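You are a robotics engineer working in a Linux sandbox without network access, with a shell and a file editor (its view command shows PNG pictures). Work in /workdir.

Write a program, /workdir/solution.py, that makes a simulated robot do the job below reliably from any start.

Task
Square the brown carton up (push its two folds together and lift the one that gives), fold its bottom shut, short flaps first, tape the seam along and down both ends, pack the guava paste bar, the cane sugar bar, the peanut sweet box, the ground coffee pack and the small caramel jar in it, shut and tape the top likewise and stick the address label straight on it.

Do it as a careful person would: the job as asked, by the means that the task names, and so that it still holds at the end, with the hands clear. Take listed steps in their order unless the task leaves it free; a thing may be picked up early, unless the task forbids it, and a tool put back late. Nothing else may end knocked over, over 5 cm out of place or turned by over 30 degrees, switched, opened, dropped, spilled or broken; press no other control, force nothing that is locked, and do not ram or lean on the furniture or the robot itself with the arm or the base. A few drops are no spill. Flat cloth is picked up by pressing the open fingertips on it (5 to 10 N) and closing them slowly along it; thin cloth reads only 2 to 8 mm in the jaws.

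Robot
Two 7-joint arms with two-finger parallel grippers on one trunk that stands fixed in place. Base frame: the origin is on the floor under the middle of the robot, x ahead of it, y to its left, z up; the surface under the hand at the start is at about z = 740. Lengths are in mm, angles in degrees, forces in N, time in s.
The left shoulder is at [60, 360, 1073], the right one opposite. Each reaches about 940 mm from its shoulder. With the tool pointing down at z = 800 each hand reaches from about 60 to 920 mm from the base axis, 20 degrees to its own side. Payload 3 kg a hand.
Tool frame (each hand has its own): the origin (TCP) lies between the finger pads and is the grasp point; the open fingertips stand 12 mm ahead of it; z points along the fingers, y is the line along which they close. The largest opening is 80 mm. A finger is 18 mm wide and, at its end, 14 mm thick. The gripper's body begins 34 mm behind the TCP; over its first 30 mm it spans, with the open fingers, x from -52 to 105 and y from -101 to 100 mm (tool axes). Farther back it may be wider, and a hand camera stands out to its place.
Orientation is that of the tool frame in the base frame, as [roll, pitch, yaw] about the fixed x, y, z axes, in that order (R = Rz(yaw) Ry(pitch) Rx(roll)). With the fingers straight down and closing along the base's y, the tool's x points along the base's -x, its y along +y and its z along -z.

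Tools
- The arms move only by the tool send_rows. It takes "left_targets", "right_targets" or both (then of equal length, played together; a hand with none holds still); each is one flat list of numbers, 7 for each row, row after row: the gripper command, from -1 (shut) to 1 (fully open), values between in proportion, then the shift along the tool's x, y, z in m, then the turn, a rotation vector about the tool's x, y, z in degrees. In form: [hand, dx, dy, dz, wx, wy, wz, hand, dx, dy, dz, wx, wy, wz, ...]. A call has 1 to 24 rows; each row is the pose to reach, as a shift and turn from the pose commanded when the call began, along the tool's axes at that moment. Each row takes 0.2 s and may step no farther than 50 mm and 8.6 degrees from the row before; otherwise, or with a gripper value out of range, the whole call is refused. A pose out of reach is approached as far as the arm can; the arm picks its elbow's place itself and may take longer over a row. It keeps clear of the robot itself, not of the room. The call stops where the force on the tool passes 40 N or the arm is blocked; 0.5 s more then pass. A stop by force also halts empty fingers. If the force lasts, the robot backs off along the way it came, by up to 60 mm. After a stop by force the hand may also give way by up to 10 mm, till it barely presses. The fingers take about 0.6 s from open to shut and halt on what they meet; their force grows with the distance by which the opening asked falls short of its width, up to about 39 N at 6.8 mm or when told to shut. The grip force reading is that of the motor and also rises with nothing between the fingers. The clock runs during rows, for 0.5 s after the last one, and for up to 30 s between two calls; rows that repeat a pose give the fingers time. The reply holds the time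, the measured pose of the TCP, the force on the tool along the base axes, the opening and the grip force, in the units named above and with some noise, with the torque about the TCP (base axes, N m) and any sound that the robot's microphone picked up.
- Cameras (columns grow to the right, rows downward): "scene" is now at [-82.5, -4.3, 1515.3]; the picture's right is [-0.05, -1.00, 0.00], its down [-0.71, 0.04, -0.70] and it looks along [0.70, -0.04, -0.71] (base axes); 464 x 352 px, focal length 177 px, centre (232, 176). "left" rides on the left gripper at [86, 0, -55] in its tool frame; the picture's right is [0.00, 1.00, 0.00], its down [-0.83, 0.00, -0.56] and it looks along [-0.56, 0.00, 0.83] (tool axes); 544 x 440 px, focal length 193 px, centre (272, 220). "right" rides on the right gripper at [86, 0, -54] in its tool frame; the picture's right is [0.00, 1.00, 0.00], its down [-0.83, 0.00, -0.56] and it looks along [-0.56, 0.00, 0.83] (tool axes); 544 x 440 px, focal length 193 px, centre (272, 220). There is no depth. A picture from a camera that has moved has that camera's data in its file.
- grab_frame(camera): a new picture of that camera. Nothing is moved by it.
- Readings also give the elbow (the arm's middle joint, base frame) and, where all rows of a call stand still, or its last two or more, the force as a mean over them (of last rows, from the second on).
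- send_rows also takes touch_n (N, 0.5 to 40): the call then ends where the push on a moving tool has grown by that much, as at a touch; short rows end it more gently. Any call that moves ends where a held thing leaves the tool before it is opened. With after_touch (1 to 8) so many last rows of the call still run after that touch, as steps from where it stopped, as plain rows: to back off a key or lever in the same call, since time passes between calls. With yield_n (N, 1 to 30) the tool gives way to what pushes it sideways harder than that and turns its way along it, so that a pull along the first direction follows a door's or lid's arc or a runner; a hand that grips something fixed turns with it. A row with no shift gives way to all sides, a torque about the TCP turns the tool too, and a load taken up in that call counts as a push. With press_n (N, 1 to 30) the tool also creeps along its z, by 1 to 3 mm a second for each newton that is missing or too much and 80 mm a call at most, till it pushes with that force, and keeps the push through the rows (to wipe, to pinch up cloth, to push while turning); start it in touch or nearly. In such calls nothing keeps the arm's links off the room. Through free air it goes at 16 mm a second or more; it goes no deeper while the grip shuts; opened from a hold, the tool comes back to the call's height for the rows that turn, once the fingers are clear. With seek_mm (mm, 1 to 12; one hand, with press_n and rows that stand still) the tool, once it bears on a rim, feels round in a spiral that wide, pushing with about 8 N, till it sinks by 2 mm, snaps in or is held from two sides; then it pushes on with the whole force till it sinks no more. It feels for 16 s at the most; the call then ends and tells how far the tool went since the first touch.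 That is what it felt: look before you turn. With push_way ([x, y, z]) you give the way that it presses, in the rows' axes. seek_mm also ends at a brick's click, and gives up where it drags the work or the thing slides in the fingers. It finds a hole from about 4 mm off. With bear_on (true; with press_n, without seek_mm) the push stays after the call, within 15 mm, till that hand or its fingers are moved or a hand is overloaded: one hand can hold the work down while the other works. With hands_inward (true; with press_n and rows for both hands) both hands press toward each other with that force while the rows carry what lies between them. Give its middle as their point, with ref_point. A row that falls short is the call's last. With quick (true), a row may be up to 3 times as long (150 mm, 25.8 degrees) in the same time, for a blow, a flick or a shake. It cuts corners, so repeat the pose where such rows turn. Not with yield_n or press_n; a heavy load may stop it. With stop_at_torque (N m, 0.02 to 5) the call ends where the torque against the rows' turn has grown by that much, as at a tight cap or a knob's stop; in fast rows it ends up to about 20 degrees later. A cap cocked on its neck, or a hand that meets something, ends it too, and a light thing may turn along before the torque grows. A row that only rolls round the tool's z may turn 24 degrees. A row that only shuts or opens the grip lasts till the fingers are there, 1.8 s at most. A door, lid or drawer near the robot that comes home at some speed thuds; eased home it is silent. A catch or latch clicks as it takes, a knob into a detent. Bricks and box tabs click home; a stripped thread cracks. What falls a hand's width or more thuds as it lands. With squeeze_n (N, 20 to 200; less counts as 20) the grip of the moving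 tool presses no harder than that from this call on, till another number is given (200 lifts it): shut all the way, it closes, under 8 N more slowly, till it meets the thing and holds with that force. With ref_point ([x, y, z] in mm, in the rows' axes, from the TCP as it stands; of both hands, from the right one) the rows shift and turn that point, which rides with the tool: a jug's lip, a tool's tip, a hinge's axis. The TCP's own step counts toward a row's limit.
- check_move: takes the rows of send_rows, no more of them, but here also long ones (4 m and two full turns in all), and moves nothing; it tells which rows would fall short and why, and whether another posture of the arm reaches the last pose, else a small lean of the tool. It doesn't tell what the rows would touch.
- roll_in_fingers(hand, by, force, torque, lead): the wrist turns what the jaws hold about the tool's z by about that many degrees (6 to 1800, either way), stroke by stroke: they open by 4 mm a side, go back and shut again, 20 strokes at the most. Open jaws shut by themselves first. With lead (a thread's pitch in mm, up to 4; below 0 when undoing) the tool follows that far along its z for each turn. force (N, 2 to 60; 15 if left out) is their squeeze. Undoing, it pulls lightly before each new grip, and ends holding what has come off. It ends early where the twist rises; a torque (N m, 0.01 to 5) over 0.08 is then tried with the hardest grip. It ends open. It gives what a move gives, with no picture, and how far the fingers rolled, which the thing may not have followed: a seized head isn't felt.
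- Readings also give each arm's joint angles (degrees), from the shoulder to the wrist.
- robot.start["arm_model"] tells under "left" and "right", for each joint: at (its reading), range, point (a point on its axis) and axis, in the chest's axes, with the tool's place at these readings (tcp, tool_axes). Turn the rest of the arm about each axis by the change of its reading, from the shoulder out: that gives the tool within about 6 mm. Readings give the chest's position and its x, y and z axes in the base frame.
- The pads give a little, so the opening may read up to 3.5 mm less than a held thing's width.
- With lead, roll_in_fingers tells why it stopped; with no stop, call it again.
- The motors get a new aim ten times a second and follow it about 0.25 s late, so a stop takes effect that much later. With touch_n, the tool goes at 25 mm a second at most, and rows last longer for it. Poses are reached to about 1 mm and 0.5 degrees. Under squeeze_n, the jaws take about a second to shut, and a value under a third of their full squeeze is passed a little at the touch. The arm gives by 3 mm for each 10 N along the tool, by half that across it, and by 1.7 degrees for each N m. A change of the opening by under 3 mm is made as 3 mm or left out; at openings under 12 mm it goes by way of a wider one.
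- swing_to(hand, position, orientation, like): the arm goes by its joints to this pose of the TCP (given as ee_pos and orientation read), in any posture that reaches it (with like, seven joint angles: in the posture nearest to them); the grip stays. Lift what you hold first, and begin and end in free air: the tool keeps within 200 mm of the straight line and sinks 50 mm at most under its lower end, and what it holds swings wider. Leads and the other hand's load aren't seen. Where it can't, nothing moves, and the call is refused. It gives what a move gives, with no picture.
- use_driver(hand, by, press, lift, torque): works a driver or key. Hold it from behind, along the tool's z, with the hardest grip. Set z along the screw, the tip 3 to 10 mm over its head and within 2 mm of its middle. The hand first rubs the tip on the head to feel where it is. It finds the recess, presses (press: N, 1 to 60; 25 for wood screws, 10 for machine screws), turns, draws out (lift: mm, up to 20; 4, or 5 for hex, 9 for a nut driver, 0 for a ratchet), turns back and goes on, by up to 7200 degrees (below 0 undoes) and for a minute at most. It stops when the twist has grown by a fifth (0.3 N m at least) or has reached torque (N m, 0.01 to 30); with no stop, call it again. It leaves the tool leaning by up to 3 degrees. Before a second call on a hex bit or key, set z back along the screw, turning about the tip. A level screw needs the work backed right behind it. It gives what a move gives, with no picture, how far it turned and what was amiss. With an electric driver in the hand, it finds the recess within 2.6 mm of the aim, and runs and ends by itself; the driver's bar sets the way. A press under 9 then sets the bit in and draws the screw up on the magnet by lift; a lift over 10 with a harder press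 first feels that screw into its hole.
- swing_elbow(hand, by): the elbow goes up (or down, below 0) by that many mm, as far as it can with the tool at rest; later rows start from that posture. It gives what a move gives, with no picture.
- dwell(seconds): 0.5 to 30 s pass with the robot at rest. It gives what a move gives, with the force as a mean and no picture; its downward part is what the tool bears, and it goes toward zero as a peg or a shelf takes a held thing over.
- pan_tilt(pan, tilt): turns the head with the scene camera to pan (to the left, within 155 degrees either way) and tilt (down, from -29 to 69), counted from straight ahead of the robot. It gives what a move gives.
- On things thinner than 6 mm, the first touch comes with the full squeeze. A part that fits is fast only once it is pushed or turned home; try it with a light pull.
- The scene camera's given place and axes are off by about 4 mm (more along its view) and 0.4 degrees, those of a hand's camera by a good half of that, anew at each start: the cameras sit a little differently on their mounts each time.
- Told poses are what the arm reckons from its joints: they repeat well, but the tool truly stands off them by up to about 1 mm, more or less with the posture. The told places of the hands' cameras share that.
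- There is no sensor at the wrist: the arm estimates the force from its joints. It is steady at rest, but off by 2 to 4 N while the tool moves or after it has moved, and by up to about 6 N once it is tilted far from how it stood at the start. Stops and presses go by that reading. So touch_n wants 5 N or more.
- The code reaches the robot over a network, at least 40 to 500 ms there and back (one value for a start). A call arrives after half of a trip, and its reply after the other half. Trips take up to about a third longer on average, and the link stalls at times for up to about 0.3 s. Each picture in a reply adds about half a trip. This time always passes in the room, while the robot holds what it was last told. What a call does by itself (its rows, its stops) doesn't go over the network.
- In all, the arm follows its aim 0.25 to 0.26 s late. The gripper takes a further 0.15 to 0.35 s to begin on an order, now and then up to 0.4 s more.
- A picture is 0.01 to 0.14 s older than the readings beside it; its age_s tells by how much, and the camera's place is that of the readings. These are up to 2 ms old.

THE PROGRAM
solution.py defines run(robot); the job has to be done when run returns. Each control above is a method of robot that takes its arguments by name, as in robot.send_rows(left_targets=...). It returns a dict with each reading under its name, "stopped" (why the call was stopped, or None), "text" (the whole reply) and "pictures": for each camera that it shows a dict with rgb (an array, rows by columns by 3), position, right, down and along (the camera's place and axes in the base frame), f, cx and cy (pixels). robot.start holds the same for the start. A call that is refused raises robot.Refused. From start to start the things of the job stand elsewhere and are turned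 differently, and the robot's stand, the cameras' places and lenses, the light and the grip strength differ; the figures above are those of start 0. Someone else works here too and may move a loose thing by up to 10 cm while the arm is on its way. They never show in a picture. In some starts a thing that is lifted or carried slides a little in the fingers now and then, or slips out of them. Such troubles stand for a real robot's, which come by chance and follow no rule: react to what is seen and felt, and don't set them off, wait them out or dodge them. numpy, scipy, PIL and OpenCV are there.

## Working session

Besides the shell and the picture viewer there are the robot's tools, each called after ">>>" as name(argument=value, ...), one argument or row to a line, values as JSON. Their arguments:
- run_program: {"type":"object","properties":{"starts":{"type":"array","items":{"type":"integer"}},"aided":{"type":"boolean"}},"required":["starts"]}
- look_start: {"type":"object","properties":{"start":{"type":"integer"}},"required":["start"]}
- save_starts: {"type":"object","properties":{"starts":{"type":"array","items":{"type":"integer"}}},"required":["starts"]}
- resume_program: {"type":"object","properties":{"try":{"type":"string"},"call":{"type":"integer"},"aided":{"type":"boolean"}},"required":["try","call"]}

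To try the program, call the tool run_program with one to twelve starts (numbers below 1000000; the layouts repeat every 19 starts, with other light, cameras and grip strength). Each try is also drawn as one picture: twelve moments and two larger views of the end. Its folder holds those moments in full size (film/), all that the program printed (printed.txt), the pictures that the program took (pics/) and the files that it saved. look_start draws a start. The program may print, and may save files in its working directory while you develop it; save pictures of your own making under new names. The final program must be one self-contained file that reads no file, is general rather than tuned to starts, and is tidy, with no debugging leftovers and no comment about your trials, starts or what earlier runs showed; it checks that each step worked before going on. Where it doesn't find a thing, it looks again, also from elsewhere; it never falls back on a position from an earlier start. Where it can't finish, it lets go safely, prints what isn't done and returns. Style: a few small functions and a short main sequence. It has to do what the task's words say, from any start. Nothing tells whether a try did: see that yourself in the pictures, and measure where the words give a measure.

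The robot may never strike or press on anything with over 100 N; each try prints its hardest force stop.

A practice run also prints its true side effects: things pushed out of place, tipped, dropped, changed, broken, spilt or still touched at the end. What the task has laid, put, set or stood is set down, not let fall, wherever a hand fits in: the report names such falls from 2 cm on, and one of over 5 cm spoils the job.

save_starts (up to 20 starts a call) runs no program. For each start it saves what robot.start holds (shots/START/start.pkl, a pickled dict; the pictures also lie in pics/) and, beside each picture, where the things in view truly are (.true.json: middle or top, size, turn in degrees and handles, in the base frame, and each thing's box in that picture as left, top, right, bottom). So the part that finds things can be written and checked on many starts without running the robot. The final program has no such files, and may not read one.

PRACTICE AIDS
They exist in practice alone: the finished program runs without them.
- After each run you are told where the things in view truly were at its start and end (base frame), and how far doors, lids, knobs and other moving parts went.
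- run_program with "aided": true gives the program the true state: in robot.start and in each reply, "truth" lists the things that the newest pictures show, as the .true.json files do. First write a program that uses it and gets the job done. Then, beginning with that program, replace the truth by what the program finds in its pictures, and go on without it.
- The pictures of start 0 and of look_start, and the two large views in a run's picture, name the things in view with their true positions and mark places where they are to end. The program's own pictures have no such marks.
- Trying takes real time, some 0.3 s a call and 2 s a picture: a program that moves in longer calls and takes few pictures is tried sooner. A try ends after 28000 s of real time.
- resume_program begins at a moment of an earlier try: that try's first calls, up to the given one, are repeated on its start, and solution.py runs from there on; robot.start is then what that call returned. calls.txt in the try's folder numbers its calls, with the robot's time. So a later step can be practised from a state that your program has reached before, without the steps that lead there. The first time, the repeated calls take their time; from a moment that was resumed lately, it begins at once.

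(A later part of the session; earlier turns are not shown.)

```bash
cd /workdir/dev; cat p/a_*.py p/b_*.py
```

```text
"""Make up a carton, pack it, tape it shut and label it with a two-armed robot.

Lengths are in mm, angles in degrees and forces in N, in the robot's base frame.
A way point is (position, rotation, jaw opening); a None or missing entry stays as it is.
"""
from collections import namedtuple
from contextlib import suppress
from dataclasses import dataclass, replace
from functools import partial
from itertools import product

import cv2
import numpy as np
from scipy.ndimage import binary_erosion, binary_fill_holes
from scipy.spatial.transform import Rotation

X, Y, Z = np.eye(3)
TABLE = 740.0
SIDES = {"left": 1, "right": -1}
SHOULDERS = {hand: np.array([60.0, 360 * side, 1073]) for hand, side in SIDES.items()}
RESTS = {hand: np.array([620.0, 330 * side, 1100]) for hand, side in SIDES.items()}


class Failed(Exception):
    """A step did not work."""


def require(condition, complaint):
    if not condition:
        raise Failed(complaint)


# ---------------------------------------------------------------- geometry

def vec(*values):
    return np.array(values, float)


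def unit(v):
    return v / np.linalg.norm(v)


def cs(angle):
    return np.cos(np.radians(angle)), np.sin(np.radians(angle))


def heading(yaw):
    return vec(*cs(yaw), 0)


def bearing(v):
    return np.degrees(np.arctan2(v[1], v[0]))


def turn(axis, angle):
    return cv2.Rodrigues(axis * np.radians(angle))[0]


def frame(z, x):
    """Axes with that z, and x as near to the given one as it can be."""
    z = unit(z)
    x = unit(x - z * (x @ z))
    return np.column_stack([x, np.cross(z, x), z])


def down(camera, pitch=0.0, roll=0.0):
    """Fingers down, the camera toward a level direction and raised by pitch."""
    c, s = cs(pitch)
    return turn(camera, roll) @ frame(s * camera - c * Z, camera)


def raised(point, height):
    return (point[0] + height * Z, *point[1:])


def steps(start, end, step):
    return np.linspace(start, end, int(np.ceil(abs(end - start) / step)) + 1)


def roomiest(options, clearance, enough):
    """The first option that leaves room enough, else the one that leaves most."""
    tried = []
    for option in options:
        tried.append((clearance(option), option))
        if tried[-1][0] >= enough:
            break
    return max(tried, key=lambda result: result[0])[1]


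# ---------------------------------------------------------------- the arms

class Linkage:
    """An arm's joints, after the robot's own model of them."""

    def __init__(self, start, hand):
        model, chest = start["arm_model"][hand], vec(*start["chest position"])
        self.hand, self.zero, self.axes = hand, vec(*model["at"]), np.array(model["axis"], float)
        self.points, self.tcp, self.tool = model["point"] + chest, model["tcp"] + chest, np.transpose(model["tool_axes"])
        self.low, self.high = np.transpose(model["range"])
        self.low[3] = 30  # the elbow is as good as stretched there
        self.low[4], self.high[4] = -105, 105  # farther on, the wrist has flipped over

    def forward(self, angles):
        """The tool's pose, and how each joint moves it."""
        R, shift, points, axes = np.eye(3), np.zeros(3), [], []
        for point, axis, angle in zip(self.points, self.axes, angles - self.zero):
            points.append(R @ point + shift)
            axes.append(R @ axis)
            R = turn(axes[-1], angle) @ R
            shift = points[-1] - R @ point
        p = R @ self.tcp + shift
        return p, R @ self.tool, np.vstack([np.cross(axes, p - points).T / 300, np.transpose(axes)])

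    def reach(self, angles, p, R):
        """Joint angles near the given ones that give a pose, and how far they keep from their ends and a straight wrist."""
        for _ in range(20):
            there, axes, jacobian = self.forward(angles)
            error = np.r_[(p - there) / 300, cv2.Rodrigues(R @ axes.T)[0].ravel()]
            if np.linalg.norm(error) < 0.004:
                return angles, min(*(angles - self.low), *(self.high - angles), 8 + abs(angles[5]))
            push = np.linalg.solve(jacobian @ jacobian.T + 0.001 * np.eye(6), error)
            angles = angles + np.degrees(jacobian.T @ push) * min(1, 0.4 / np.linalg.norm(error))
        return angles, -90

    def usual(self, p, R, swivel=0):
        """Roughly the joint angles for a pose with the elbow up, or swivelled aside."""
        azimuth = -SIDES[self.hand] * bearing(p - 200 * R[:, 2] - SHOULDERS[self.hand])
        last = azimuth + SIDES[self.hand] * bearing(-R[:, 0])
        return vec(azimuth - 0.7 * swivel, 25, swivel, 105, 0, 60, (last + 225) % 360 - 225)

    def posture(self, ways):
        """The joint angles in which to begin these way points, and how far they then keep from their ends."""
        def trial(swivel):
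            results = [(self.usual(*ways[0][:2], swivel), 90)]
            for way in ways:
                results.append(self.reach(results[-1][0], *way[:2]))
            return results[1][0], min(margin for _, margin in results)

        return roomiest(map(trial, (0, 35, -35)), lambda result: result[1], 20)


class Arms:
    """Leads the hands through way points and keeps the newest readings."""

    def __init__(self, robot):
        self.robot, self.last, self.sounds, self.fallen = robot, robot.start, [], False
        self.linkage = {hand: Linkage(robot.start, hand) for hand in SIDES}
        self.aim = {hand: (*self.pose(hand), 0 if self.last[hand + "_finger_force"] > 8
                           else self.width(hand)) for hand in SIDES}

    def pose(self, hand):
        angles = self.last[hand + "_orientation"]
        return (vec(*self.last[hand + "_ee_pos"]),
                Rotation.from_euler("xyz", angles, degrees=True).as_matrix())

    def force(self, hand):
        return vec(*self.last[hand + "_force"])

    def width(self, hand):
        return min(80.0, self.last[hand + "_width"])

    def call(self, tool, hands, **arguments):
        """Use a tool that moves. True if it ended at a touch that was asked for."""
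        self.last = getattr(self.robot, tool)(**arguments)
        text, stopped = self.last["text"], self.last["stopped"] or ""
        for line in text.splitlines():
            if line.startswith("heard:"):
                self.sounds += line[6:].replace(",", " ").split()
        for hand in hands:
            self.aim[hand] = (*self.pose(hand), self.aim[hand][2])
        if "left the tool" in stopped:
            self.fallen = True
            raise Failed("it slipped out of the fingers")
        if "as much as was asked" in stopped:
            return True
        require(not stopped, stopped)
        return False

    def play(self, paths, **options):
        """Send way points, one for each row, as one call."""
        before = dict(self.aim)
        for hand, path in paths.items():
            origin, axes, _ = before[hand]
            options[hand + "_targets"] = [round(float(value), 6) for p, R, opening in path for value in (
                opening / 40 - 1, *axes.T @ (p - origin) / 1000,
                *Rotation.from_matrix(axes.T @ R).as_rotvec(degrees=True))]
            self.aim[hand] = path[-1]
        if self.call("send_rows", paths, **options):
            return True
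        for hand, path in paths.items():
            p, R, opening = path[-1]
            (there, axes), force = self.pose(hand), self.force(hand)
            if "out of reach" in self.last["text"]:
                require(np.linalg.norm(there - p) < 8 and np.trace(axes.T @ R) > 2.995, "a pose was out of reach")
            elif "press_n" in options:
                way = before[hand][1] @ options.get("push_way", Z)
                self.aim[hand] = (there + way * max(0, -force @ way) / 2.7, R, opening)
            elif np.linalg.norm(there - p) < 15 and (
                    np.linalg.norm(p - before[hand][0]) < 60 or np.linalg.norm(force) > 5):
                self.aim[hand] = path[-1]
        return False

    def move(self, left=None, right=None, step=35.0, swivel=7.5, **options):
        """Go through way points in straight lines, step and swivel being the most for a row."""
        goals = {hand: way if isinstance(way, list) else [way]
                 for hand, way in (("left", left), ("right", right)) if way is not None}
        paths = {hand: [self.aim[hand]] for hand in goals}
        for i in range(max(map(len, goals.values()))):
            legs = {}
            for hand, way in goals.items():
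                start, given = paths[hand][-1], (*way[min(i, len(way) - 1)], None, None)
                p, R, opening = (old if new is None else new for old, new in zip(start, given))
                legs[hand] = (start, p - start[0], Rotation.from_matrix(start[1].T @ R).as_rotvec(), opening)
            rows = int(np.ceil(max(max(1, np.linalg.norm(shift) / step, np.degrees(np.linalg.norm(spin)) / swivel)
                                   for _, shift, spin, _ in legs.values()) - 1e-6))
            for (hand, (start, shift, spin, opening)), k in product(legs.items(), np.arange(1, rows + 1) / rows):
                paths[hand].append((start[0] + k * shift, start[1] @ Rotation.from_rotvec(k * spin).as_matrix(), opening))
        return any(self.play({hand: path[i:i + 24] for hand, path in paths.items()}, **options)
                   for i in range(1, len(paths[hand]), 24))

    def shift(self, hand, by, **options):
        return self.move(**{hand: (self.aim[hand][0] + by,)}, **options)

    def grip(self, hand, opening):
        self.move(**{hand: [(None, None, opening)] * 5})

    def press(self, hand, force, way, rows=8, **options):
        """Creep along a direction until the hand pushes with that force."""
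        self.move(**{hand: [self.aim[hand]] * rows}, **self.pushing(hand, force, way), **options)

    def rub(self, hand, by, force, way, **options):
        """Shift the hand while it pushes along another direction."""
        self.shift(hand, by, **self.pushing(hand, force, way), **options)

    def pushing(self, hand, force, way):
        return dict(press_n=force, push_way=(self.aim[hand][1].T @ way).tolist())

    def withdraw(self, hand):
        """Go up and over to the hand's own side, as far as the arm gets without turning the hand."""
        p = self.aim[hand][0]
        nearer = p - 40 * unit((p - SHOULDERS[hand]) * (1, 1, 0)) * (p[2] > 900)
        height = np.clip(p[2] + 100, 1080, max(1200, p[2]))
        for place in (nearer, RESTS[hand]):
            with suppress(Failed):
                self.move(**{hand: (vec(*place[:2], height),)}, step=20)

    def swing(self, hand, position, rotation, like=None):
        """Go to a pose in free air by the joints, if need be by way of the hand's resting place."""
        def go(p, R, posture):
            self.call("swing_to", [hand], hand=hand, position=p.tolist(), like=[*map(float, posture)],
                      orientation=Rotation.from_matrix(R).as_euler("xyz", degrees=True).tolist())

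        linkage = self.linkage[hand]
        like = linkage.usual(position, rotation) if like is None else like
        try:
            go(position, rotation, like)
        except self.robot.Refused:
            self.withdraw(hand)
            now, rest = vec(*self.last[hand + "_joint angles"]), linkage.posture([(RESTS[hand], down(-X))])[0]
            for angles in np.linspace(now, rest, 2 + int(abs(now - rest).max() / 70))[1:]:
                (x, y, z), R, _ = linkage.forward(angles)
                with suppress(self.robot.Refused):
                    go(vec(x, y, max(z, 1050)), R, angles)
            go(position, rotation, like)

    def carry(self, hand, position, rotation):
        """Go to a pose in a straight line if the joints allow it, else up and round by the joints."""
        p, R, _ = self.aim[hand]
        angles, spin = vec(*self.last[hand + "_joint angles"]), cv2.Rodrigues(R.T @ rotation)[0]
        for k in np.linspace(0, 1, 9)[1:]:
            angles, margin = self.linkage[hand].reach(angles, p + k * (position - p), R @ cv2.Rodrigues(k * spin)[0])
            if margin < 8:
                self.move(**{hand: lifted(self.aim[hand])})
                self.swing(hand, position + 120 * Z, rotation)
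                break
        self.move(**{hand: (position, rotation)})

    def lower(self, hand, position):
        """Go down to a place, or until the load stands on something."""
        for _ in range(4):
            height = self.aim[hand][0][2]
            if not self.move(**{hand: (position,)}, step=5, touch_n=10) or self.aim[hand][0][2] > height - 3:
                return

    def elbow(self, hand, height):
        self.call("swing_elbow", [], hand=hand, by=float(height - self.last[hand + "_elbow"][2]))

    def park(self, *hands):
        for hand in hands or SIDES:
            self.swing(hand, RESTS[hand], down(-X))


# ---------------------------------------------------------------- shapes

Block = namedtuple("Block", "middle half axes")
CORNERS = np.array(list(product((-1, 1), repeat=3)), float)


def block(middle, size, axes=np.eye(3)):
    return Block(vec(*middle), vec(*size) / 2, axes)


def drum(middle, diameter, height):
    return [block(middle, (diameter, 0.27 * diameter, height), turn(Z, a)) for a in range(0, 180, 30)]


def placed(blocks, origin, axes):
    return [Block(origin + axes @ b.middle, b.half, axes @ b.axes) for b in blocks]


def corners(b):
    return b.middle + (CORNERS * b.half) @ b.axes.T


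def skin(b, spacing=12):
    """Points spread over a block's faces."""
    grid = np.array(list(product(*(steps(-h, h, spacing) for h in b.half))))
    return b.middle + grid[np.isclose(abs(grid), b.half).any(1)] @ b.axes.T


def gap(points, blocks):
    """The least distance from points to blocks, below 0 where they enter one."""
    beyond = [abs((points - b.middle) @ b.axes) - b.half for b in blocks]
    return min(((np.linalg.norm(np.maximum(d, 0), axis=1) + np.minimum(d.max(1), 0)).min() for d in beyond),
               default=np.inf)


HAND = np.vstack([skin(b) for b in (
    block((0, 0, -72), (56, 200, 76)), block((-37, 0, -63), (30, 30, 43)),
    block((88, 0, -63), (33, 20, 43)), *drum((0, 0, -220), 96, 220)[::2])])
TABLE_TOP = block((870, 0, TABLE - 50), (700, 1600, 100))
FINGER = skin(block((0, 0, -11), (18, 14, 46)), 8)


def room(way, blocks):
    """How far a hand keeps from blocks at these way points."""
    return min((gap(np.vstack([HAND, FINGER + (opening / 2 + 7) * Y, FINGER - (opening / 2 + 7) * Y]) @ R.T + p, blocks)
                for p, R, opening in way), default=np.inf)


def nearest_first(wanted, low, high, step=5):
    return sorted(steps(low, high, step), key=lambda value: abs(value - wanted))


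Form = namedtuple("Form", "coloured solid", defaults=[()])


@dataclass(frozen=True)
class Thing:
    """A rigid thing on the table. Its form is given about a point of the table's top."""
    x: float
    y: float
    yaw: float
    form: Form

    def at(self, along, across, height):
        return vec(self.x, self.y, TABLE) + turn(Z, self.yaw) @ (along, across, height)

    def blocks(self):
        """The parts that show its colour."""
        return placed(self.form.coloured, self.at(0, 0, 0), turn(Z, self.yaw))

    def body(self):
        return placed(self.form.solid, self.at(0, 0, 0), turn(Z, self.yaw))

    def distance(self, other):
        return np.hypot(self.x - other.x, self.y - other.y)


END, SIDE, WALL, FLAP, CARD = 122.0, 86.5, 101.0, 85.0, 4.0
RIMS = {"lying": TABLE, "bottom up": TABLE + FLAP + WALL + 1, "upright": TABLE + WALL + 2}


@dataclass(frozen=True)
class Carton:
    """The carton. Standing, u runs along its seam and w to the left of that; lying, u runs through it.

    corner is the angle between its walls. near and far (short), left and right (long) are the
    angles of the upper flaps: 0 straight up, 90 shut, below 0 spread outward.
    """
    x: float
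    y: float
    yaw: float
    stance: str
    corner: float = 90.0
    near: float = 0.0
    far: float = 0.0
    left: float = 0.0
    right: float = 0.0

    @property
    def u(self):
        return heading(self.yaw)

    @property
    def w(self):
        return heading(self.yaw + 90)

    @property
    def across(self):
        """From the middle to the left wall's middle."""
        return SIDE * heading(self.yaw + self.corner)

    def at(self, u, w, z):
        """A point by its place from the middle of the rim (lying: of the table under the carton)."""
        return vec(self.x, self.y, RIMS[self.stance] + z) + u * self.u + w * self.w

    def blocks(self):
        across = heading(self.corner)
        depth = WALL + (0 if self.stance == "upright" else FLAP)
        parts = [block((0, 0, 2 - depth), (2 * END, 2 * SIDE, CARD))] if self.stance == "upright" else []
        for foot, along, half, sunk, angle in (
                (-END * X, across, SIDE, CARD, self.near), (END * X, -across, SIDE, CARD, self.far),
                (SIDE * across, X, END, 0, self.left), (-SIDE * across, -X, END, 0, self.right)):
            wall = frame(Z, along)
            flap = turn(along, angle) @ wall
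            parts += [block(foot - depth / 2 * Z, (2 * half, CARD, depth), wall),
                      block(foot - sunk * Z + FLAP / 2 * flap[:, 2], (2 * half - 6, CARD, FLAP), flap)]
        if self.stance == "lying":
            return placed(parts, self.at(-WALL / 2, 0, 4 + SIDE * across[1]), frame(-self.u, -self.w))
        return placed(parts, self.at(0, 0, 0), turn(Z, self.yaw))


def bar(length, width, height):
    return [block((0, 0, height / 2), (length, width, height))]


GUN, LABEL = "tape gun", "address label"
COFFEE, PEANUT, GUAVA = "ground coffee pack", "peanut sweet box", "guava paste bar"
CANE, JAR = "cane sugar bar", "small caramel jar"
GOODS = {COFFEE: (95, 52, 38), PEANUT: (90, 45, 34), GUAVA: (95, 48, 32), CANE: (85, 50, 28), JAR: (52, 52, 60)}
HANDLE = block((4, 0, 29), (124, 22, 28))
PAPER = block((0, 0, 75), (114, 76, 0.4))
GUN_BODY = [HANDLE, *drum((129.5, 29.5, 29), 108, 58), block((155, -15, 29), (180, 54, 58))]
GUN_ON_PLATE = Form([HANDLE, *drum((129.5, 29.5, 56), 76, 4)], GUN_BODY)
GUN_UPSET = Form([block((-14, 0, 25), (80, 20, 24)), block((130, -52, 52), (46, 16, 4))],
                 placed(GUN_BODY, 58 * Z, turn(X, 180)))
FORMS = {**{name: [Form(bar(*GOODS[name]), bar(*GOODS[name]))] for name in (COFFEE, PEANUT, GUAVA)},
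         CANE: [Form([block((0, 0, 26), (85, 50, 4))], bar(*GOODS[CANE]))],
         JAR: [Form(drum((0, 0, 56), 50, 8), drum((0, 0, 30), 52, 60))],
         GUN: [GUN_ON_PLATE, GUN_UPSET],
         LABEL: [Form([PAPER], [PAPER, block((26, 0, 37.5), (118, 120, 75))])]}
```

```bash
cd /workdir/dev; cat p/c_*.py p/d_*.py p/e_*.py
```

```text
# ---------------------------------------------------------------- seeing

def above(value, level, width):
    return np.clip((value - level) / width, -1, 1)


def both(*tests):
    return np.min(tests, axis=0)


def surround(image):
    """The median over a wide patch about each pixel."""
    return cv2.medianBlur(np.uint8(np.clip(40 * image + 20.5, 0, 255)), 151) / 40 - 0.5


def is_yellow(red, yellow, light):
    """Gloss and overexposure make it paler and greener."""
    return both(above(yellow - red, 0.3, 0.12), above(red + 0.3 * (yellow + light), -0.12, 0.06),
                above(yellow + 0.3 * light, 0.27, 0.1))


COLOURS = {
    "card": lambda red, yellow, light: both(above(yellow - 0.22 * red, 0.08, 0.03), above(red, -0.06, 0.05)),
    GUN: lambda red, yellow, light: both(above(red, 0.55, 0.15), above(-yellow, -0.3, 0.1)),
    LABEL: lambda red, yellow, light: both(above(light, 0.3, 0.2), above(-yellow, -0.1, 0.05)),
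    GUAVA: lambda red, yellow, light: both(above(red - 0.6 * surround(red), 0.3, 0.15), above(-yellow, -0.25, 0.1)),
    CANE: lambda red, yellow, light: both(above(light, 0.28, 0.15), above(red - yellow, -0.34, 0.08), above(-red, -0.2, 0.08)),
    COFFEE: lambda red, yellow, light: both(above(-red, 0.16, 0.08), above(yellow, -0.02, 0.05), above(-light, -0.3, 0.1)),
    PEANUT: is_yellow,
    JAR: is_yellow,
}


class View:
    """A hand camera's picture as redness, yellowness and lightness, counted from those of the table."""

    def __init__(self, picture):
        self.picture = picture
        rgb = cv2.GaussianBlur(np.float32(picture["rgb"]), (0, 0), 0.6)
        r, g, b = np.log(rgb[:int(picture["cy"] + 0.25 * picture["f"])] + 4).transpose(2, 0, 1)
        self.tints = np.dstack([r - g, g - b, (r + g + b) / 3])
        for far, side in ((880, 540), (1220, 720)):
            table = self.sample(self.tints, plane(TABLE, 10, far, side), np.nan).reshape(-1, 3)
            table = table[np.isfinite(table[:, 0])]
            if len(table) > 400:
                break
        dull = table[:, 0] + table[:, 1]
        self.tints[..., :2] -= np.median(table[dull <= np.percentile(dull, 40), :2], axis=0)
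        self.tints[..., 2] -= surround(self.tints[..., 2])

    def project(self, points):
        """Columns and rows, whole numbers being the pixels' middles."""
        p = self.picture
        right, low, depth = ((points - p["position"]) @ vec(*p[axis]) for axis in ("right", "down", "along"))
        scale = p["f"] / np.maximum(depth, 1)
        return np.stack([p["cx"] - 0.5 + right * scale, p["cy"] - 0.5 + low * scale], -1)

    def sample(self, image, points, outside=0.0):
        return cv2.remap(image, np.float32(self.project(points)), None, cv2.INTER_LINEAR, borderValue=(outside,) * 3)

    def evidence(self, colour):
        """From -1 to 1 for each pixel: how well it has that colour, print and creases aside."""
        found = np.float32(COLOURS[colour](*self.tints.transpose(2, 0, 1)))
        found = cv2.morphologyEx(found, cv2.MORPH_CLOSE, np.ones((3, 3) if colour == "card" else (7, 7)))
        inside = binary_erosion(binary_fill_holes(found > 0))
        return np.where(inside, np.float32(1), found)


def plane(height, spacing, far, side=720):
    """A grid over the table from its near edge on, at a height."""
    x, y = np.meshgrid(np.arange(520, far, spacing), np.arange(-side, side, spacing), indexing="ij")
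    return np.dstack([x, y, np.full(x.shape, height)])


def outline(shape, polygons):
    mask = np.zeros(shape, np.uint8)
    for points in polygons:
        cv2.fillConvexPoly(mask, cv2.convexHull(np.int32(np.clip(points, -1e4, 1e4) * 16)), 1, shift=4)
    return mask


Cover = namedtuple("Cover", "score area thing")


def fit(views, colour, *guesses, **strides):
    """Adjust the named fields of a thing until its outline covers its colour in all views.

    Of several guesses the first counts, unless a later one comes out clearly better.
    Gives the thing and the share of its outline that has the colour.
    """
    maps = [cv2.resize(view.evidence(colour), None, fx=2, fy=2) for view in views]

    def cover(thing):
        points = np.array([corners(b) for b in thing.blocks()])
        masks = [outline(image.shape, 2 * view.project(points) + 0.5) for view, image in zip(views, maps)]
        areas = [cv2.countNonZero(mask) for mask in masks]
        return Cover(sum(cv2.mean(image, mask)[0] * area for image, mask, area in zip(maps, masks, areas)),
                     sum(areas), thing)

    def climb(thing, scales):
        best = cover(thing)
        for scale in scales:
            for _ in range(12):
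                before = best
                for (name, stride), sign in product(strides.items(), (scale, -scale)):
                    moved = replace(best.thing, **{name: getattr(best.thing, name) + sign * stride})
                    best = max(best, cover(moved), key=lambda result: result.score)
                if best is before:
                    break
        return best

    rough = [climb(guess, (1, 1 / 2, 1 / 4)) for guess in guesses]
    best = max(rough, key=lambda result: result.score + 0.015 * result.area * (result is rough[0]))
    best = climb(best.thing, (1 / 8, 1 / 16, 1 / 32))
    return best.thing, (1 + best.score / max(best.area, 1)) / 2


def search(view, colour, form, yaws, hidden=(), far=970.0, spacing=4):
    """Slide a form over the table at these yaws: where it fits its colour best, and how well."""
    shape = form.coloured
    grid = plane(TABLE + max(corners(b)[:, 2].max() for b in shape), spacing, far)
    found = np.maximum(view.evidence(colour), 0)
    found[outline(found.shape, [view.project(corners(b)) for b in hidden]) > 0] = 0
    found = view.sample(found, grid)
    reach = int(max(np.linalg.norm(corners(b)[:, :2], axis=1).max() for b in shape) / spacing) + 5
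    best = (-np.inf, None)
    for yaw in yaws:
        inner = outline((2 * reach + 1,) * 2, [corners(b)[:, 1::-1] / spacing + reach
                                               for b in placed(shape, np.zeros(3), turn(Z, yaw))])
        ring = cv2.dilate(inner, np.ones((7, 7))) - inner
        score = cv2.filter2D(found, -1, inner / inner.sum() - 1.3 * ring / ring.sum(), borderType=cv2.BORDER_CONSTANT)
        if score.max() > best[0]:
            best = (score.max(), Thing(*grid.reshape(-1, 3)[score.argmax(), :2], yaw, form))
    return best[1], best[0]


def left_edge(view):
    """How far to the left the table's own colour goes."""
    strip = plane(TABLE, 8, 900)
    tints = np.median(view.sample(view.tints, strip, 1.0), axis=0)
    other = (abs(tints) @ (1, 1, 0.4) > 0.22) & (strip[0, :, 1] > 400)
    return strip[0, other, 1].min(initial=720)
# ---------------------------------------------------------------- finding things

# Where to look from (y toward the hand's own side), and how far to tilt the hand.
LOOKOUTS = ((620, 330, 1100, 0), (700, 480, 1060, 0), (800, 260, 1100, 12), (560, 100, 1200, 0))


def fit_thing(view, name, guess):
    return fit([view], name, guess, x=8, y=8, yaw=0 if name == JAR else 6)


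def spot(view, name, hidden):
    """The thing as it lies in a view, or None."""
    yaws = {JAR: [0], LABEL: range(-60, 61, 10), GUN: range(-180, 180, 10)}.get(name, range(-90, 90, 10))
    found = [(1.15, None)]
    for doubt, form in zip((0, 0.12), FORMS[name]):
        tried = []
        for _ in range(3):
            guess, score = search(view, name, form, yaws, hidden + tried, view.picture["position"][0] + 440)
            thing, share = fit_thing(view, name, guess)
            if score + share > 1.45:
                return thing
            found.append((score + share - doubt if score > 0.35 and share > 0.65 else 0, thing))
            tried += guess.blocks()
    return max(found, key=lambda result: result[0])[1]


def lifted(way, height=960):
    """A way point above a grasp, high enough to clear the flaps and near enough to be reached."""
    (x, y, z), R, *_ = way
    return vec(min(x, 800), y, max(z, height)), R


def grasp_ways(way):
    """From high above to the grasp, and up again."""
    p, R, _ = way
    return [(p - 130 * R[:, 2] + 90 * Z, R), (p - 130 * R[:, 2], R), (p, R), (p + 40 * Z, R), lifted(way)]


class Bench(Arms):
    """The arms, with what their cameras have found on the table."""

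    def __init__(self, robot):
        super().__init__(robot)
        self.things, self.carton, self.gun_place, self.taken = {}, None, None, None

    def view(self, hand):
        return View(self.robot.grab_frame(camera=hand)["pictures"][hand])

    def lookouts(self, *hands):
        """Views of the table from one place after another."""
        for x, y, z, tilt in LOOKOUTS:
            for hand in hands:
                place = vec(x, SIDES[hand] * max(y, 200 * (len(hands) - 1)), z)
                if np.linalg.norm(self.aim[hand][0] - place) > 5:
                    self.swing(hand, place, down(-X, -tilt))
            yield [self.view(hand) for hand in hands]

    def obstacles(self, *but):
        return [b for name, thing in self.things.items() if name not in but for b in thing.body()]

    def find(self, *names):
        """Look for things that lie on one side of the table."""
        missing = list(names)
        for (view,) in self.lookouts("left" if names[0] in GOODS else "right"):
            for name in list(missing):
                thing = spot(view, name, self.carton.blocks() + self.obstacles(*missing))
                if thing:
                    self.things[name] = thing
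                    missing.remove(name)
            if not missing:
                return
        raise Failed("not to be seen: " + ", ".join(missing))

    def around(self, name):
        return self.obstacles(name) + self.carton.blocks()

    def grasp_room(self, hand, way, obstacles, ease=2.0):
        """The room that the hand has at a grasp, or the arm's joints (at ease mm a degree) where that is less."""
        p, R, opening = way
        free = room([(p - back * R[:, 2], R, opening) for back in (0, 60, 130)], [*obstacles, TABLE_TOP])
        if free < -10:
            return free - 50
        margin = self.linkage[hand].posture(grasp_ways(way))[1] - 5
        return min(free, 2 * margin, ease * margin)

    def approach(self, hand, name, grasp, like=None):
        """Hover before a thing, seeing that it still lies there. Gives the way point that grasps it."""
        for _ in range(4):
            before = self.things[name]
            way = grasp(before)
            high, hover, *_ = grasp_ways(way)
            self.swing(hand, *high, like or self.linkage[hand].posture(grasp_ways(way))[0])
            self.move(**{hand: (*hover, way[2])})
            self.things[name], share = fit_thing(self.view(hand), name, before)
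            if share < 0.72:
                self.shift(hand, 90 * Z)
                self.find(name)
            elif before.distance(self.things[name]) < 12:
                return grasp(self.things[name])
        raise Failed(f"the {name} does not stay in its place")

    def take(self, hand, way, width, leeway=4):
        """Move in, shut the fingers and see that something of that width is between them."""
        p, R, opening = way
        self.move(**{hand: (p - 40 * R[:, 2], R, opening)})
        require(not self.move(**{hand: way}, step=5, touch_n=14), "something is in the way of the fingers")
        self.grip(hand, 0)
        if abs(self.width(hand) + 1 - width) > leeway:
            self.grip(hand, opening)
            raise Failed("the fingers have missed")
        self.taken, self.fallen = way, False

    def find_flat_carton(self):
        for views in self.lookouts(*SIDES):
            guess = max((search(view, "card", Form(bar(272, 412, 12)), range(-30, 31, 10)) for view in views),
                        key=lambda result: result[1])[0]
            self.carton, share = fit(views, "card", Carton(guess.x, guess.y, guess.yaw, "lying", 2), x=16, y=16, yaw=6)
            if share > 0.9:
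                return self.carton
        raise Failed("the carton is not to be seen")

    def measure_carton(self, turns=(), **expected):
        """Look at the carton from both sides, allowing that it has turned or that a flap has stayed behind."""
        before, pose = self.carton, dict(x=12, y=12, yaw=6, corner=8)
        bends = {} if before.stance == "lying" else dict(near=16, far=16, left=16, right=16)
        for height in (1190, 1250):
            for hand, side in SIDES.items():
                self.swing(hand, vec(600, before.y + 220 * side, height), down(side * Y, -22))
            views = [self.view(hand) for hand in SIDES]
            guess = fit(views, "card", replace(before, **expected), **pose)[0] if expected else before
            turned = [replace(guess, yaw=guess.yaw + angle) for angle in turns]
            stayed = [replace(guess, **{flap: getattr(before, flap)}) for flap in expected
                      if expected[flap] * getattr(before, flap) < -100]
            seen, share = fit(views, "card", guess, *turned, *stayed, **pose, **bends)
            if share > 0.88:
                self.carton = seen
                return seen
        raise Failed("the carton does not look as it should")


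# ---------------------------------------------------------------- squaring the carton

def astride(carton, fold, corner):
    """The right hand over the lying tube's upper right edge: one finger on its side, one above its top.

    fold tells how far to the left of the carton's middle the fold on the table lies.
    """
    (c, s), lean = cs(corner), np.interp(corner, (40, 60), (-0.04, 0.12))
    R = frame(lean * carton.w - 0.36 * carton.u - Z, -heading(carton.yaw + 40))
    lower = 80 * R[2, 1]
    tip = carton.at(15, fold - 242 - 170 * c + lower * min(c / s, lean), max(4 + 170 * s - lower, 4))
    return tip - R @ (-9, -40, 12), R, 80


def at_folds(carton, corner, apart=0):
    """Both hands' fingers against the lying carton's folds while it opens to that corner angle.

    A steep wall meets the left hand's body instead of its fingers. The hand draws back
    for that at first; once the wall is too steep to wedge it, the carton slides instead.
    """
    def overhang(angle):
        return max(9, 54 - 55 / np.tan(np.radians(angle)))

    left = 120 + 85 * cs(carton.corner)[0] + overhang(np.clip(corner + 3, carton.corner, max(68, carton.corner)))
    fold = left - overhang(corner) + 5 * (corner > carton.corner)
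    return dict(left=(carton.at(0, left + apart, 13.5), down(carton.w), 50),
                right=astride(carton, fold - apart, corner))


def above_by(ways, height):
    return {hand: raised(way, height) for hand, way in ways.items()}


def in_turn(*ways):
    """Way points for both hands, one after another, as a list for each hand."""
    return {hand: [way[hand] for way in ways] for hand in ways[0]}


def flat_clearance(carton, obstacles):
    """How far the flat carton, and the hands that open it, keep from obstacles."""
    sheet = block(carton.at(0, 0, 6), (WALL + 2 * FLAP, 2 * (END + SIDE), 12))
    hands = [*at_folds(carton, 2, 12).values(), at_folds(carton, 92, 12)["left"]]
    return min(room(hands, obstacles), gap(skin(sheet, 20), obstacles))


def flat_spot(obstacles):
    options = [Carton(586, y, 0, "lying", 2) for y in nearest_first(-90, -130, 130)]
    return roomiest(options, lambda option: flat_clearance(option, obstacles), 12)


def slide_flat(bench):
    """Slide the flat carton under the fingertips to its spot."""
    def fingertips(carton):
        return {hand: (carton.at(-30, 120 * side, 22.5 - 0.75 * side), down(-carton.u), 60)
                for hand, side in SIDES.items()}

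    goal = flat_spot(bench.obstacles())
    for _ in range(4):
        carton = bench.find_flat_carton()
        if np.hypot(carton.x - goal.x, carton.y - goal.y) < 8 and abs(carton.yaw) < 3:
            return
        bench.move(**in_turn(above_by(fingertips(carton), 140), above_by(fingertips(carton), 12)))
        bench.move(**fingertips(carton), step=4)
        bench.move(**fingertips(goal), step=15, swivel=2)
        bench.move(**above_by(fingertips(goal), 150))
    raise Failed("the flat carton does not follow the fingers")


def open_out(bench):
    """Push the folds together and lift the one that gives until the side walls stand upright."""
    carton, corner = bench.carton, bench.carton.corner
    start = at_folds(carton, corner, 12)
    for hand, (p, R, _) in start.items():
        bench.swing(hand, p + 160 * Z, R)
    bench.move(**above_by(start, 30))
    bench.move(**start, step=8)
    bench.move(**at_folds(carton, corner), step=4)
    if corner < 25:
        bench.press("right", np.interp(corner, (10, 25), (27, 18)), carton.w)
    for higher, force in ((5, 27), (9, 27), (16, 27), (25, 25), (34, 20)):
        if higher > corner + 1:
            rise = 170 * (cs(higher)[1] - cs(corner)[1])
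            bench.rub("right", rise * Z, force, carton.w, step=rise / 6)
            corner = higher
    miss = bench.aim["right"][0] - at_folds(carton, corner + 0.1)["right"][0]

    def on_arc(angle):
        ways = at_folds(carton, angle)
        p, R, opening = ways["right"]
        return dict(ways, right=(p + miss * np.interp(angle, (72, 92), (1, 0)), R, opening))

    bench.move(**in_turn(*(on_arc(angle) for angle in (*steps(2, 70, 2.6), *steps(71.3, 92, 1.3)) if angle > corner + 1)))
    bench.press("right", 18, -Z, bear_on=True)
    require(bench.pose("right")[0][2] > TABLE + 168, "the carton has not opened")


def overbend(bench):
    """Bend the upright tube past square as far as it goes, since the creases spring back."""
    carton = bench.carton
    upright = bench.pose("right")[0]
    fold = (upright - astride(carton, 0, 90)[0]) @ carton.w
    bench.shift("left", 16 * carton.w + 16 * Z, step=6)
    bench.move(left=[raised(bench.aim["left"], 200), (carton.at(0, fold + 200, 300),)])
    for first, last, force in ((90, 110, 17), (110, 132, 12)):
        arc = np.array([astride(carton, fold, corner)[0] for corner in steps(first, last, 2)])
        bench.move(right=[(p,) for p in bench.aim["right"][0] + arc[1:] - arc[0]], **bench.pushing("right", force, -Z))
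    bench.press("right", 20, -Z, rows=10)
    there = bench.pose("right")[0]
    bent = 90 + np.degrees(np.arccos(min(1, 1 + (there - upright)[2] / 170)))
    fold = (there - astride(carton, 0, bent)[0]) @ carton.w
    bench.move(right=[raised(astride(carton, fold, corner), 6) for corner in steps(bent, 66, 4)])
    bench.shift("right", 160 * Z)
    bench.carton = replace(carton, y=carton.at(0, fold - 145, 0)[1], corner=72)


def square_up(bench):
    if bench.carton.corner > 2:
        bench.measure_carton()
    if bench.carton.corner < 8:
        slide_flat(bench)
    bench.carton = replace(bench.carton, corner=max(bench.carton.corner, 2.5))
    open_out(bench)
    overbend(bench)
    require(bench.measure_carton().corner > 55, "the carton has sprung back")


def work_spot(bench):
    """The standing carton, turned so that both arms get at its ends and placed clear of the gun."""
    y = max(-25, gun_stand(bench, bench.obstacles(GUN)).at(GRIP, 0, 0)[1] + 262)
    return dict(x=626, y=y, yaw=np.interp(y, (-30, 70), (-45, -39)))


def stand_up(bench):
    """Take the lying tube by its upper bottom flap and stand it with that end up."""
    carton = bench.carton
    goal = Carton(**work_spot(bench), stance="bottom up", corner=carton.corner)
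    p, R = carton.at(-121, -SIDE * cs(carton.corner)[0], 175), frame(carton.u, -carton.w)
    bench.park("left")
    bench.move(right=[(p + 170 * Z, down(-carton.u), 40), (p - 36 * carton.u + 120 * Z, R),
                      (p - 36 * carton.u,), (p,)])
    bench.grip("right", 0)
    require(bench.width("right") > 1.2, "the flap is not between the fingers")
    bench.shift("right", 170 * Z, step=25)
    hanging = goal.at(0, 0, 158) - goal.across
    bench.move(right=[(hanging + 60 * Y, down(-Y)), (hanging, down(-goal.u))])
    bench.move(right=(goal.at(0, 0, FLAP - 10) - goal.across,), step=10)
    bench.grip("right", 28)
    bench.shift("right", 120 * Z)
    bench.carton = goal
    bench.measure_carton()
```

```bash
cd /workdir/dev; cat p/f_*.py p/g_*.py
```

```text
# ---------------------------------------------------------------- the flaps

def on_flap(carton, hand, kind, angle, lean=0.0, radius=66.0, face=1):
    """Fingertips on the outer (1) or inner (-1) face of the long or short flap on that hand's side."""
    if kind == "long":
        out, hinge = SIDES[hand] * carton.w, carton.at(0, 0, 0) + SIDES[hand] * carton.across
    else:
        out, hinge = -SIDES[hand] * carton.u, carton.at(-SIDES[hand] * END, 0, -CARD)
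    (c, s), R = cs(angle), down(out, -lean)
    normal = face * (c * out + s * Z)
    return hinge + radius * (c * Z - s * out) + (2 + 9 * abs(normal @ R[:, 0])) * normal - 12 * R[:, 2], R, 50


def spread(bench, kind):
    """Bend a pair of upright flaps outward so far that they stay there."""
    carton = bench.carton
    skew = 0.1 * (kind == "long")  # the left hand's camera needs more room

    def inside(angle):
        lean = np.interp(angle, (-40, 0), (0, 12))
        return {hand: on_flap(carton, hand, kind, angle * (1 + skew * side), lean, face=-1)
                for hand, side in SIDES.items()}

    first = 10 + np.clip(max((carton.left, carton.right) if kind == "long" else (carton.near, carton.far)), 2, 12)
    for hand, (p, R, _) in inside(first).items():
        bench.swing(hand, p + vec(0, 60 * SIDES[hand], 130), R)
    bench.move(**in_turn(above_by(inside(first), 70), *map(inside, steps(first, -102, 6))))
    clear = {hand: (p + vec(-40, 0, 125),) for hand, (p, _, _) in inside(-40).items()}
    bench.move(**in_turn(*map(inside, (-80, -60, -40)), clear))


def fold_short_flaps(bench):
    """Fold both short flaps in together, past shut, since they spring back half of the way."""
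    carton = bench.carton

    def outside(angle):
        lean = np.interp(angle, (0, 60, 105, 135), (0, 12, 15, 2))
        radius = np.interp(angle, (-60, 0, 90, 135), (79, 68, 58, 50))
        return {hand: on_flap(carton, hand, "short", angle, lean, radius) for hand in SIDES}

    first = min(carton.near, carton.far, 0) - 14
    reach = END + 26 + FLAP * cs(first + 104)[0]
    for hand, (p, R, _) in outside(first).items():
        beside = vec(*carton.at(-SIDES[hand] * reach, 0, 0)[:2], p[2])
        bench.swing(hand, beside + 125 * Z, R)
        bench.move(**{hand: (beside, R, 50)})
    bench.move(**in_turn(*map(outside, steps(first, 105, 5))))
    bench.move(**in_turn(*map(outside, steps(109, 127, 4))), touch_n=12)
    bench.move(**in_turn(*map(outside, range(105, 40, -10)), above_by(outside(45), 60)))
    bench.move(left=(carton.at(-120, 100, 170),), right=(carton.at(120, -150, 170),))


def fold_long_flaps(bench):
    """Hold the short flaps flat with the left fingertips and fold the long flaps over them."""
    carton = bench.carton

    def outside(hand, angle):
        lean, radius = np.interp(angle, (-60, 0, 60), (10, 25, 38)), np.interp(angle, (-60, -20, 10, 60), (66, 74, 74, 52))
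        return on_flap(carton, hand, "long", angle, lean, radius)

    def fold(hand):
        beside = carton.at(0, 190 * SIDES[hand], 20)
        bench.move(**{hand: [(beside + 110 * Z, *outside(hand, -70)[1:]), (beside,)]})
        for first, last in ((-70, 16), (22, 52), (58, 93)):
            require(np.linalg.norm(bench.force(hand)) < 20, "a long flap jams")
            bench.move(**{**bench.aim, hand: [outside(hand, angle) for angle in steps(first, last, 5)]})

    bench.swing("left", carton.at(0, 100, 170), down(carton.w, -8))
    bench.swing("right", carton.at(0, -190, 170), outside("right", -70)[1])
    bench.move(left=[(carton.at(0, 64, 130), None, 80), (carton.at(0, 64, 65),)])
    bench.move(left=(carton.at(0, 64, 5),), step=8)
    fold("right")
    bench.move(left=[(carton.at(0, 64, 70),), (carton.at(0, 100, 130),)])
    fold("left")
    bench.move(**{hand: [*(outside(hand, angle) for angle in range(80, 10, -10)),
                         (carton.at(-30, 130 * side, 170), down(side * carton.w))] for hand, side in SIDES.items()})


def spread_long_flaps(bench):
    spread(bench, "long")
    carton = bench.measure_carton(left=-50, right=-50)
    require(max(carton.left, carton.right) < -30, "the long flaps do not stay spread")


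def spread_short_flaps(bench):
    spread(bench, "short")
    carton = bench.measure_carton(near=-50, far=-50)
    require(max(carton.near, carton.far) < -30, "the short flaps do not stay spread")


def shut_short_flaps(bench):
    if bench.carton.stance == "upright":
        bench.measure_carton()
    fold_short_flaps(bench)
    carton = bench.measure_carton(near=64, far=64)
    require(min(carton.near, carton.far) > 40, "the short flaps do not stay in")


def shut_long_flaps(bench):
    fold_long_flaps(bench)
    carton = bench.measure_carton(near=75, far=75, left=45, right=45)
    require(min(carton.left, carton.right) > 25, "the long flaps do not stay in")


# ---------------------------------------------------------------- the tape

GRIP, NOSE = 50.0, 233.0
GUN_TO_TOOL = down(X, 26)


def gun_grasp(gun):
    """So pitched that the handle's end rests against the hand and the gun cannot swivel."""
    return gun.at(GRIP, 0, 29), turn(Z, gun.yaw) @ GUN_TO_TOOL, 40


def gun_stand(bench, obstacles, form=GUN_ON_PLATE):
    """The gun by its place, moved and turned just as far as the hand and the arm need to take it."""
    gun = bench.gun_place or bench.things[GUN]
    options = [replace(gun, x=gun.x + dx, y=gun.y + dy, yaw=gun.yaw - turned, form=form)
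               for dx, dy, turned in product((0, 40, -40), (0, *range(10, 60, 5), *range(-120, 121, 20)), (0, 12))]

    def clearance(option):
        return min(bench.grasp_room("right", gun_grasp(option), obstacles),
                   gap(np.vstack([skin(b, 30) for b in option.body()]), obstacles) + 12)

    return roomiest(sorted(options, key=gun.distance), clearance, 12)


def hold_gun(bench, grasp, leeway=4):
    bench.take("right", bench.approach("right", GUN, grasp), 22, leeway)
    bench.gun_place = bench.gun_place or bench.things[GUN]


def shift_gun(bench, goal):
    """Take the gun's handle from above in any way that there is room for, and bring the gun to a goal."""
    def grasp(gun, roll, along, twist, pitch):
        height = gun.form.coloured[0].middle[2] + 16 - (pitch + abs(roll)) / 3
        return gun.at(along, 0, height), down(heading(gun.yaw + twist), pitch, roll), 40 + abs(roll) / 2

    def clearance(style):
        return min(bench.grasp_room("right", way, bench.around(GUN)) for way in (grasp(gun, *style), grasp(goal, 0, *style[1:])))

    gun = bench.things[GUN]
    grips = (GRIP, 20, -20) if gun.form is GUN_ON_PLATE else (38, 10)
    styles = list(product((0, 15, -15, 28, -28), grips, (0, 180), (0, 20, -15, 35)))
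    style = roomiest(styles, clearance, 9)
    if room([grasp(gun, *style)], bench.carton.blocks()) < 2:
        aside = work_spot(bench)
        shift_carton(bench, aside["x"], aside["y"] + 110, aside["yaw"])
        bench.measure_carton()
        style = roomiest(styles, clearance, 9)
    hold_gun(bench, lambda gun: grasp(gun, *style), 4 + abs(style[0]) / 2)
    p, R, _ = grasp(goal, 0, *style[1:])
    if style[0] or goal.distance(bench.things[GUN]) > 70 or cs(goal.yaw - bench.things[GUN].yaw)[0] < 0.9:
        bench.shift("right", 110 * Z, step=12)
        bench.carry("right", p + 110 * Z, R)
        bench.lower("right", p)
    else:
        bench.move(right=(p + Z, R), step=8, swivel=2)
    bench.grip("right", 40)
    bench.shift("right", 150 * Z)
    bench.things[GUN] = goal


def turn_gun_over(bench):
    """Lift the upset gun by its handle's end until it hangs, and lay it down on its other side."""
    def grasp(gun, twist, pitch):
        return gun.at(-40, 0, 24), down(heading(gun.yaw + twist), pitch), 40

    def clearance(style):
        return bench.grasp_room("right", grasp(bench.things[GUN], *style), bench.around(GUN))

    styles = list(product((0, 180), (0, 20, -10)))
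    if max(map(clearance, styles)) < 2:
        shift_gun(bench, gun_stand(bench, bench.around(GUN), GUN_UPSET))
    twist, pitch = roomiest(styles, clearance, 6)
    hold_gun(bench, lambda gun: grasp(gun, twist, pitch))
    p, ahead, stand = bench.aim["right"][0], heading(bench.things[GUN].yaw), gun_stand(bench, bench.around(GUN))
    bench.move(right=[(p + 200 * (1 - c) * ahead + 300 * s * Z,) for c, s in map(cs, range(10, 81, 10))], step=20)
    camera = -heading(stand.yaw + twist)
    bench.carry("right", stand.at(110, 0, 340), down(camera))
    bench.move(right=[(stand.at(280 - 320 * s, 0, 287 * c + 29 * s + 2), down(camera, -48 * c * cs(twist)[0]))
                      for c, s in map(cs, range(0, 91, 6))], step=15, swivel=4)
    bench.grip("right", 40)
    bench.shift("right", 150 * Z)


def find_gun(bench):
    bench.find(GUN)
    if bench.things[GUN].form is GUN_UPSET:
        turn_gun_over(bench)
        bench.find(GUN)
    require(bench.things[GUN].form is GUN_ON_PLATE, "the gun lies upside down")
    return bench.things[GUN]


def lay_out_for_taping(bench):
    """See that gun and carton lie where both arms can work."""
    gun, stand = find_gun(bench), gun_stand(bench, bench.obstacles(GUN))
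    if gun.distance(stand) > 80 or bench.grasp_room("right", gun_grasp(gun), bench.around(GUN)) < 7:
        shift_gun(bench, gun_stand(bench, bench.around(GUN)))
    carton, spot = bench.carton, work_spot(bench)
    if np.hypot(carton.x - spot["x"], (carton.y - spot["y"]) / 2) > 18 or abs(carton.yaw - spot["yaw"]) > 5:
        shift_carton(bench, **spot)
        bench.measure_carton()


def take_gun(bench):
    hold_gun(bench, gun_grasp)
    bench.shift("right", 30 * Z, step=8)
    bench.move(right=lifted(bench.aim["right"], 930))


def put_gun_down(bench, gun):
    p, R, _ = gun_grasp(gun)
    bench.move(right=[(vec(*p[:2], bench.carton.at(0, 0, 70)[2]), R), (p + 40 * Z,)])
    bench.lower("right", p - Z)
    require(bench.pose("right")[0][2] < p[2] + 12, "the gun does not get down to the table")
    bench.grip("right", 40)
    bench.shift("right", 230 * Z)
    bench.things[GUN] = gun


def hold_down(bench, u, w, R, height):
    """Keep the long flaps, and the carton with them, down with the left fingertips."""
    carton = bench.carton
    bench.move(left=[(carton.at(u, 150, height + 45), R, 80), (carton.at(u, w, height + 45),), (carton.at(u, w, height),)])
    bench.move(left=(carton.at(u, w, 20),), step=8)
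    bench.press("left", 28, -Z, rows=10, bear_on=True)


def release(bench):
    bench.shift("left", 36 * Z, step=6)
    bench.move(left=(bench.carton.at(-70, 170, 120),))


class Roller:
    """Leads the gun's roller to places (u, z, slant). At slant 0 the gun points down, at 90 back along the seam."""

    def __init__(self, bench):
        self.bench, self.carton, self.offset = bench, bench.carton, vec(NOSE - GRIP, -31, 0)

    def way(self, u, z, slant):
        c, s = cs(slant)
        gun = frame(-self.carton.w, -s * self.carton.u - c * Z)
        return self.carton.at(u, 0, z) - gun @ self.offset, gun @ GUN_TO_TOOL, 0

    def place(self):
        p, R = self.bench.pose("right")
        return p + R @ GUN_TO_TOOL.T @ self.offset - self.carton.at(0, 0, 0)

    def go(self, *places, step=6, **options):
        return self.bench.move(right=[self.way(*place) for place in places], step=step, **options)

    def feel_wall(self, *place):
        require(self.go(place, step=4, touch_n=5), "the roller finds no wall")
        return self.place() @ self.carton.u

    def feel_top(self):
        """Set the roller down on the top, which tells how much farther than thought it stands from the hand."""
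        self.bench.press("right", 10, -Z, rows=7)
        farther = self.place()[2] - 15.5
        self.offset[0] += farther
        return farther

    def along_top(self, u):
        self.bench.rub("right", (self.way(u, 0, -4)[0] - self.bench.aim["right"][0]) * (1, 1, 0), 10, -Z, step=7)
        require(self.bench.width("right") < 25, "the roller has caught")


def tape_far_end(bench, roller):
    """Roll up the far wall and hop onto the top. Gives where the roller meets that wall."""
    carton = bench.carton
    low = max(-46, TABLE + 64 - RIMS[carton.stance])
    p, R, _ = roller.way(175, low, 60)
    bench.move(right=(vec(780, carton.y - 260, 1085), roller.way(0, 0, 0)[1]))
    bench.swing("right", vec(*p[:2], 1050), R, [5 + carton.yaw, 62, 55, 70, 35, 45, -35])
    hold_down(bench, -70, 0, down(-carton.u, -10), 75)
    roller.go((175, low, 60), (168, low, 60), step=20)
    bench.sounds.clear()
    wall = roller.feel_wall(118, low, 60)
    roller.go(*[(wall - 5.5, low, 60)] * 2, (wall - 5.5, -18, 65), (wall - 5.5, 1, 68))
    require("rip" in bench.sounds, "the tape has not taken hold")
    roller.go((wall + 2, 2, 68), (wall + 1, 15, 50), (wall - 7, 26, 25), step=12)
    bench.elbow("right", 1110)
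    roller.go((wall - 15, 26, 10), step=12)
    bench.elbow("right", 1110)
    roller.go((54 + 0.4 * wall, 26, -4), (54 + 0.4 * wall, 22, -4), step=12)
    return wall - cs(60)[1] * roller.feel_top()


def tape_seam(bench, roller, wall):
    """Roll along the seam. Half way, the left hand gives way and holds the carton at its side instead."""
    carton = bench.carton
    roller.along_top(25)
    release(bench)
    hold_down(bench, -30, 68, down(carton.w, -47), 35)
    roller.along_top(wall + 19)


def tape_near_end(bench, roller, wall):
    """Hop round the edge, roll down the near wall and tip the blade into the tape."""
    carton = bench.carton
    roller.go((wall + 15, 19, -4), (wall - 1, 17, -35), (wall - 9, 6, -58), (wall - 9, -3, -80), step=12)
    roller.go(*[(wall + 9, -3, -80)] * 3, (wall + 9, -41, -80), step=4)
    bench.sounds.clear()
    roller.go((wall + 5, -41, -55), (wall + 4, -41, -43))
    for depth in range(7, 24, 4):
        if "snap" not in bench.sounds:
            roller.go((wall + depth, -41, -43))
    roller.go((wall - 15, -41, -55))
    bench.move(right=[roller.way(wall - 20, 50, -70), (carton.at(-130, -130, 100), turn(Z, carton.yaw) @ GUN_TO_TOOL)])
    release(bench)


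def taped(views, carton, u, z):
    """The share of these places along the seam that some view shows in a deeper colour than the card beside them."""
    points = np.array([[carton.at(*place) for place in np.broadcast(u, w, z)] for w in (-10, 10, -48, 48)])
    depths = [view.sample(view.tints[..., 0] + view.tints[..., 1], points) for view in views]
    return np.any([depth[:2].min(0) > depth[2:].max(0) + 0.1 for depth in depths], axis=0).mean()


def check_tape(bench):
    """Look from all four sides, since the tape's gloss hides it from some."""
    carton = bench.measure_carton(near=90, far=90, left=90, right=90)
    views = [bench.view(hand) for hand in SIDES]
    for hand, side in SIDES.items():
        bench.swing(hand, carton.at(-side * 130, 0, 100), down(-side * carton.u, -5))
        views.append(bench.view(hand))
        require(taped(views[-1:], carton, -side * (END + 2), steps(-14, -34, 2)) > 0.8, "an end is not taped")
    require(taped(views, carton, steps(-108, 108, 6), 3) > 0.94, "the seam is not taped")


def tape_shut(bench):
    lay_out_for_taping(bench)
    bench.swing("left", bench.carton.at(-70, 150, 170), down(-bench.carton.u, -10))
    take_gun(bench)
    roller = Roller(bench)
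    wall = tape_far_end(bench, roller) - 2 * END - 27
    tape_seam(bench, roller, wall)
    tape_near_end(bench, roller, wall)
    stand = gun_stand(bench, bench.around(GUN))
    try:
        put_gun_down(bench, stand)
    except Failed:
        let_go(bench)
        attempt(bench, "put the gun down", partial(return_gun, goal=stand))
    check_tape(bench)


def return_gun(bench, goal=None):
    """Bring the gun back to its place if it has strayed or fallen."""
    gun, goal = find_gun(bench), goal or bench.gun_place
    if bench.fallen or max(np.linalg.norm(goal.at(along, 0, 0) - gun.at(along, 0, 0)) for along in (0, 130)) > 30:
        shift_gun(bench, goal)
```

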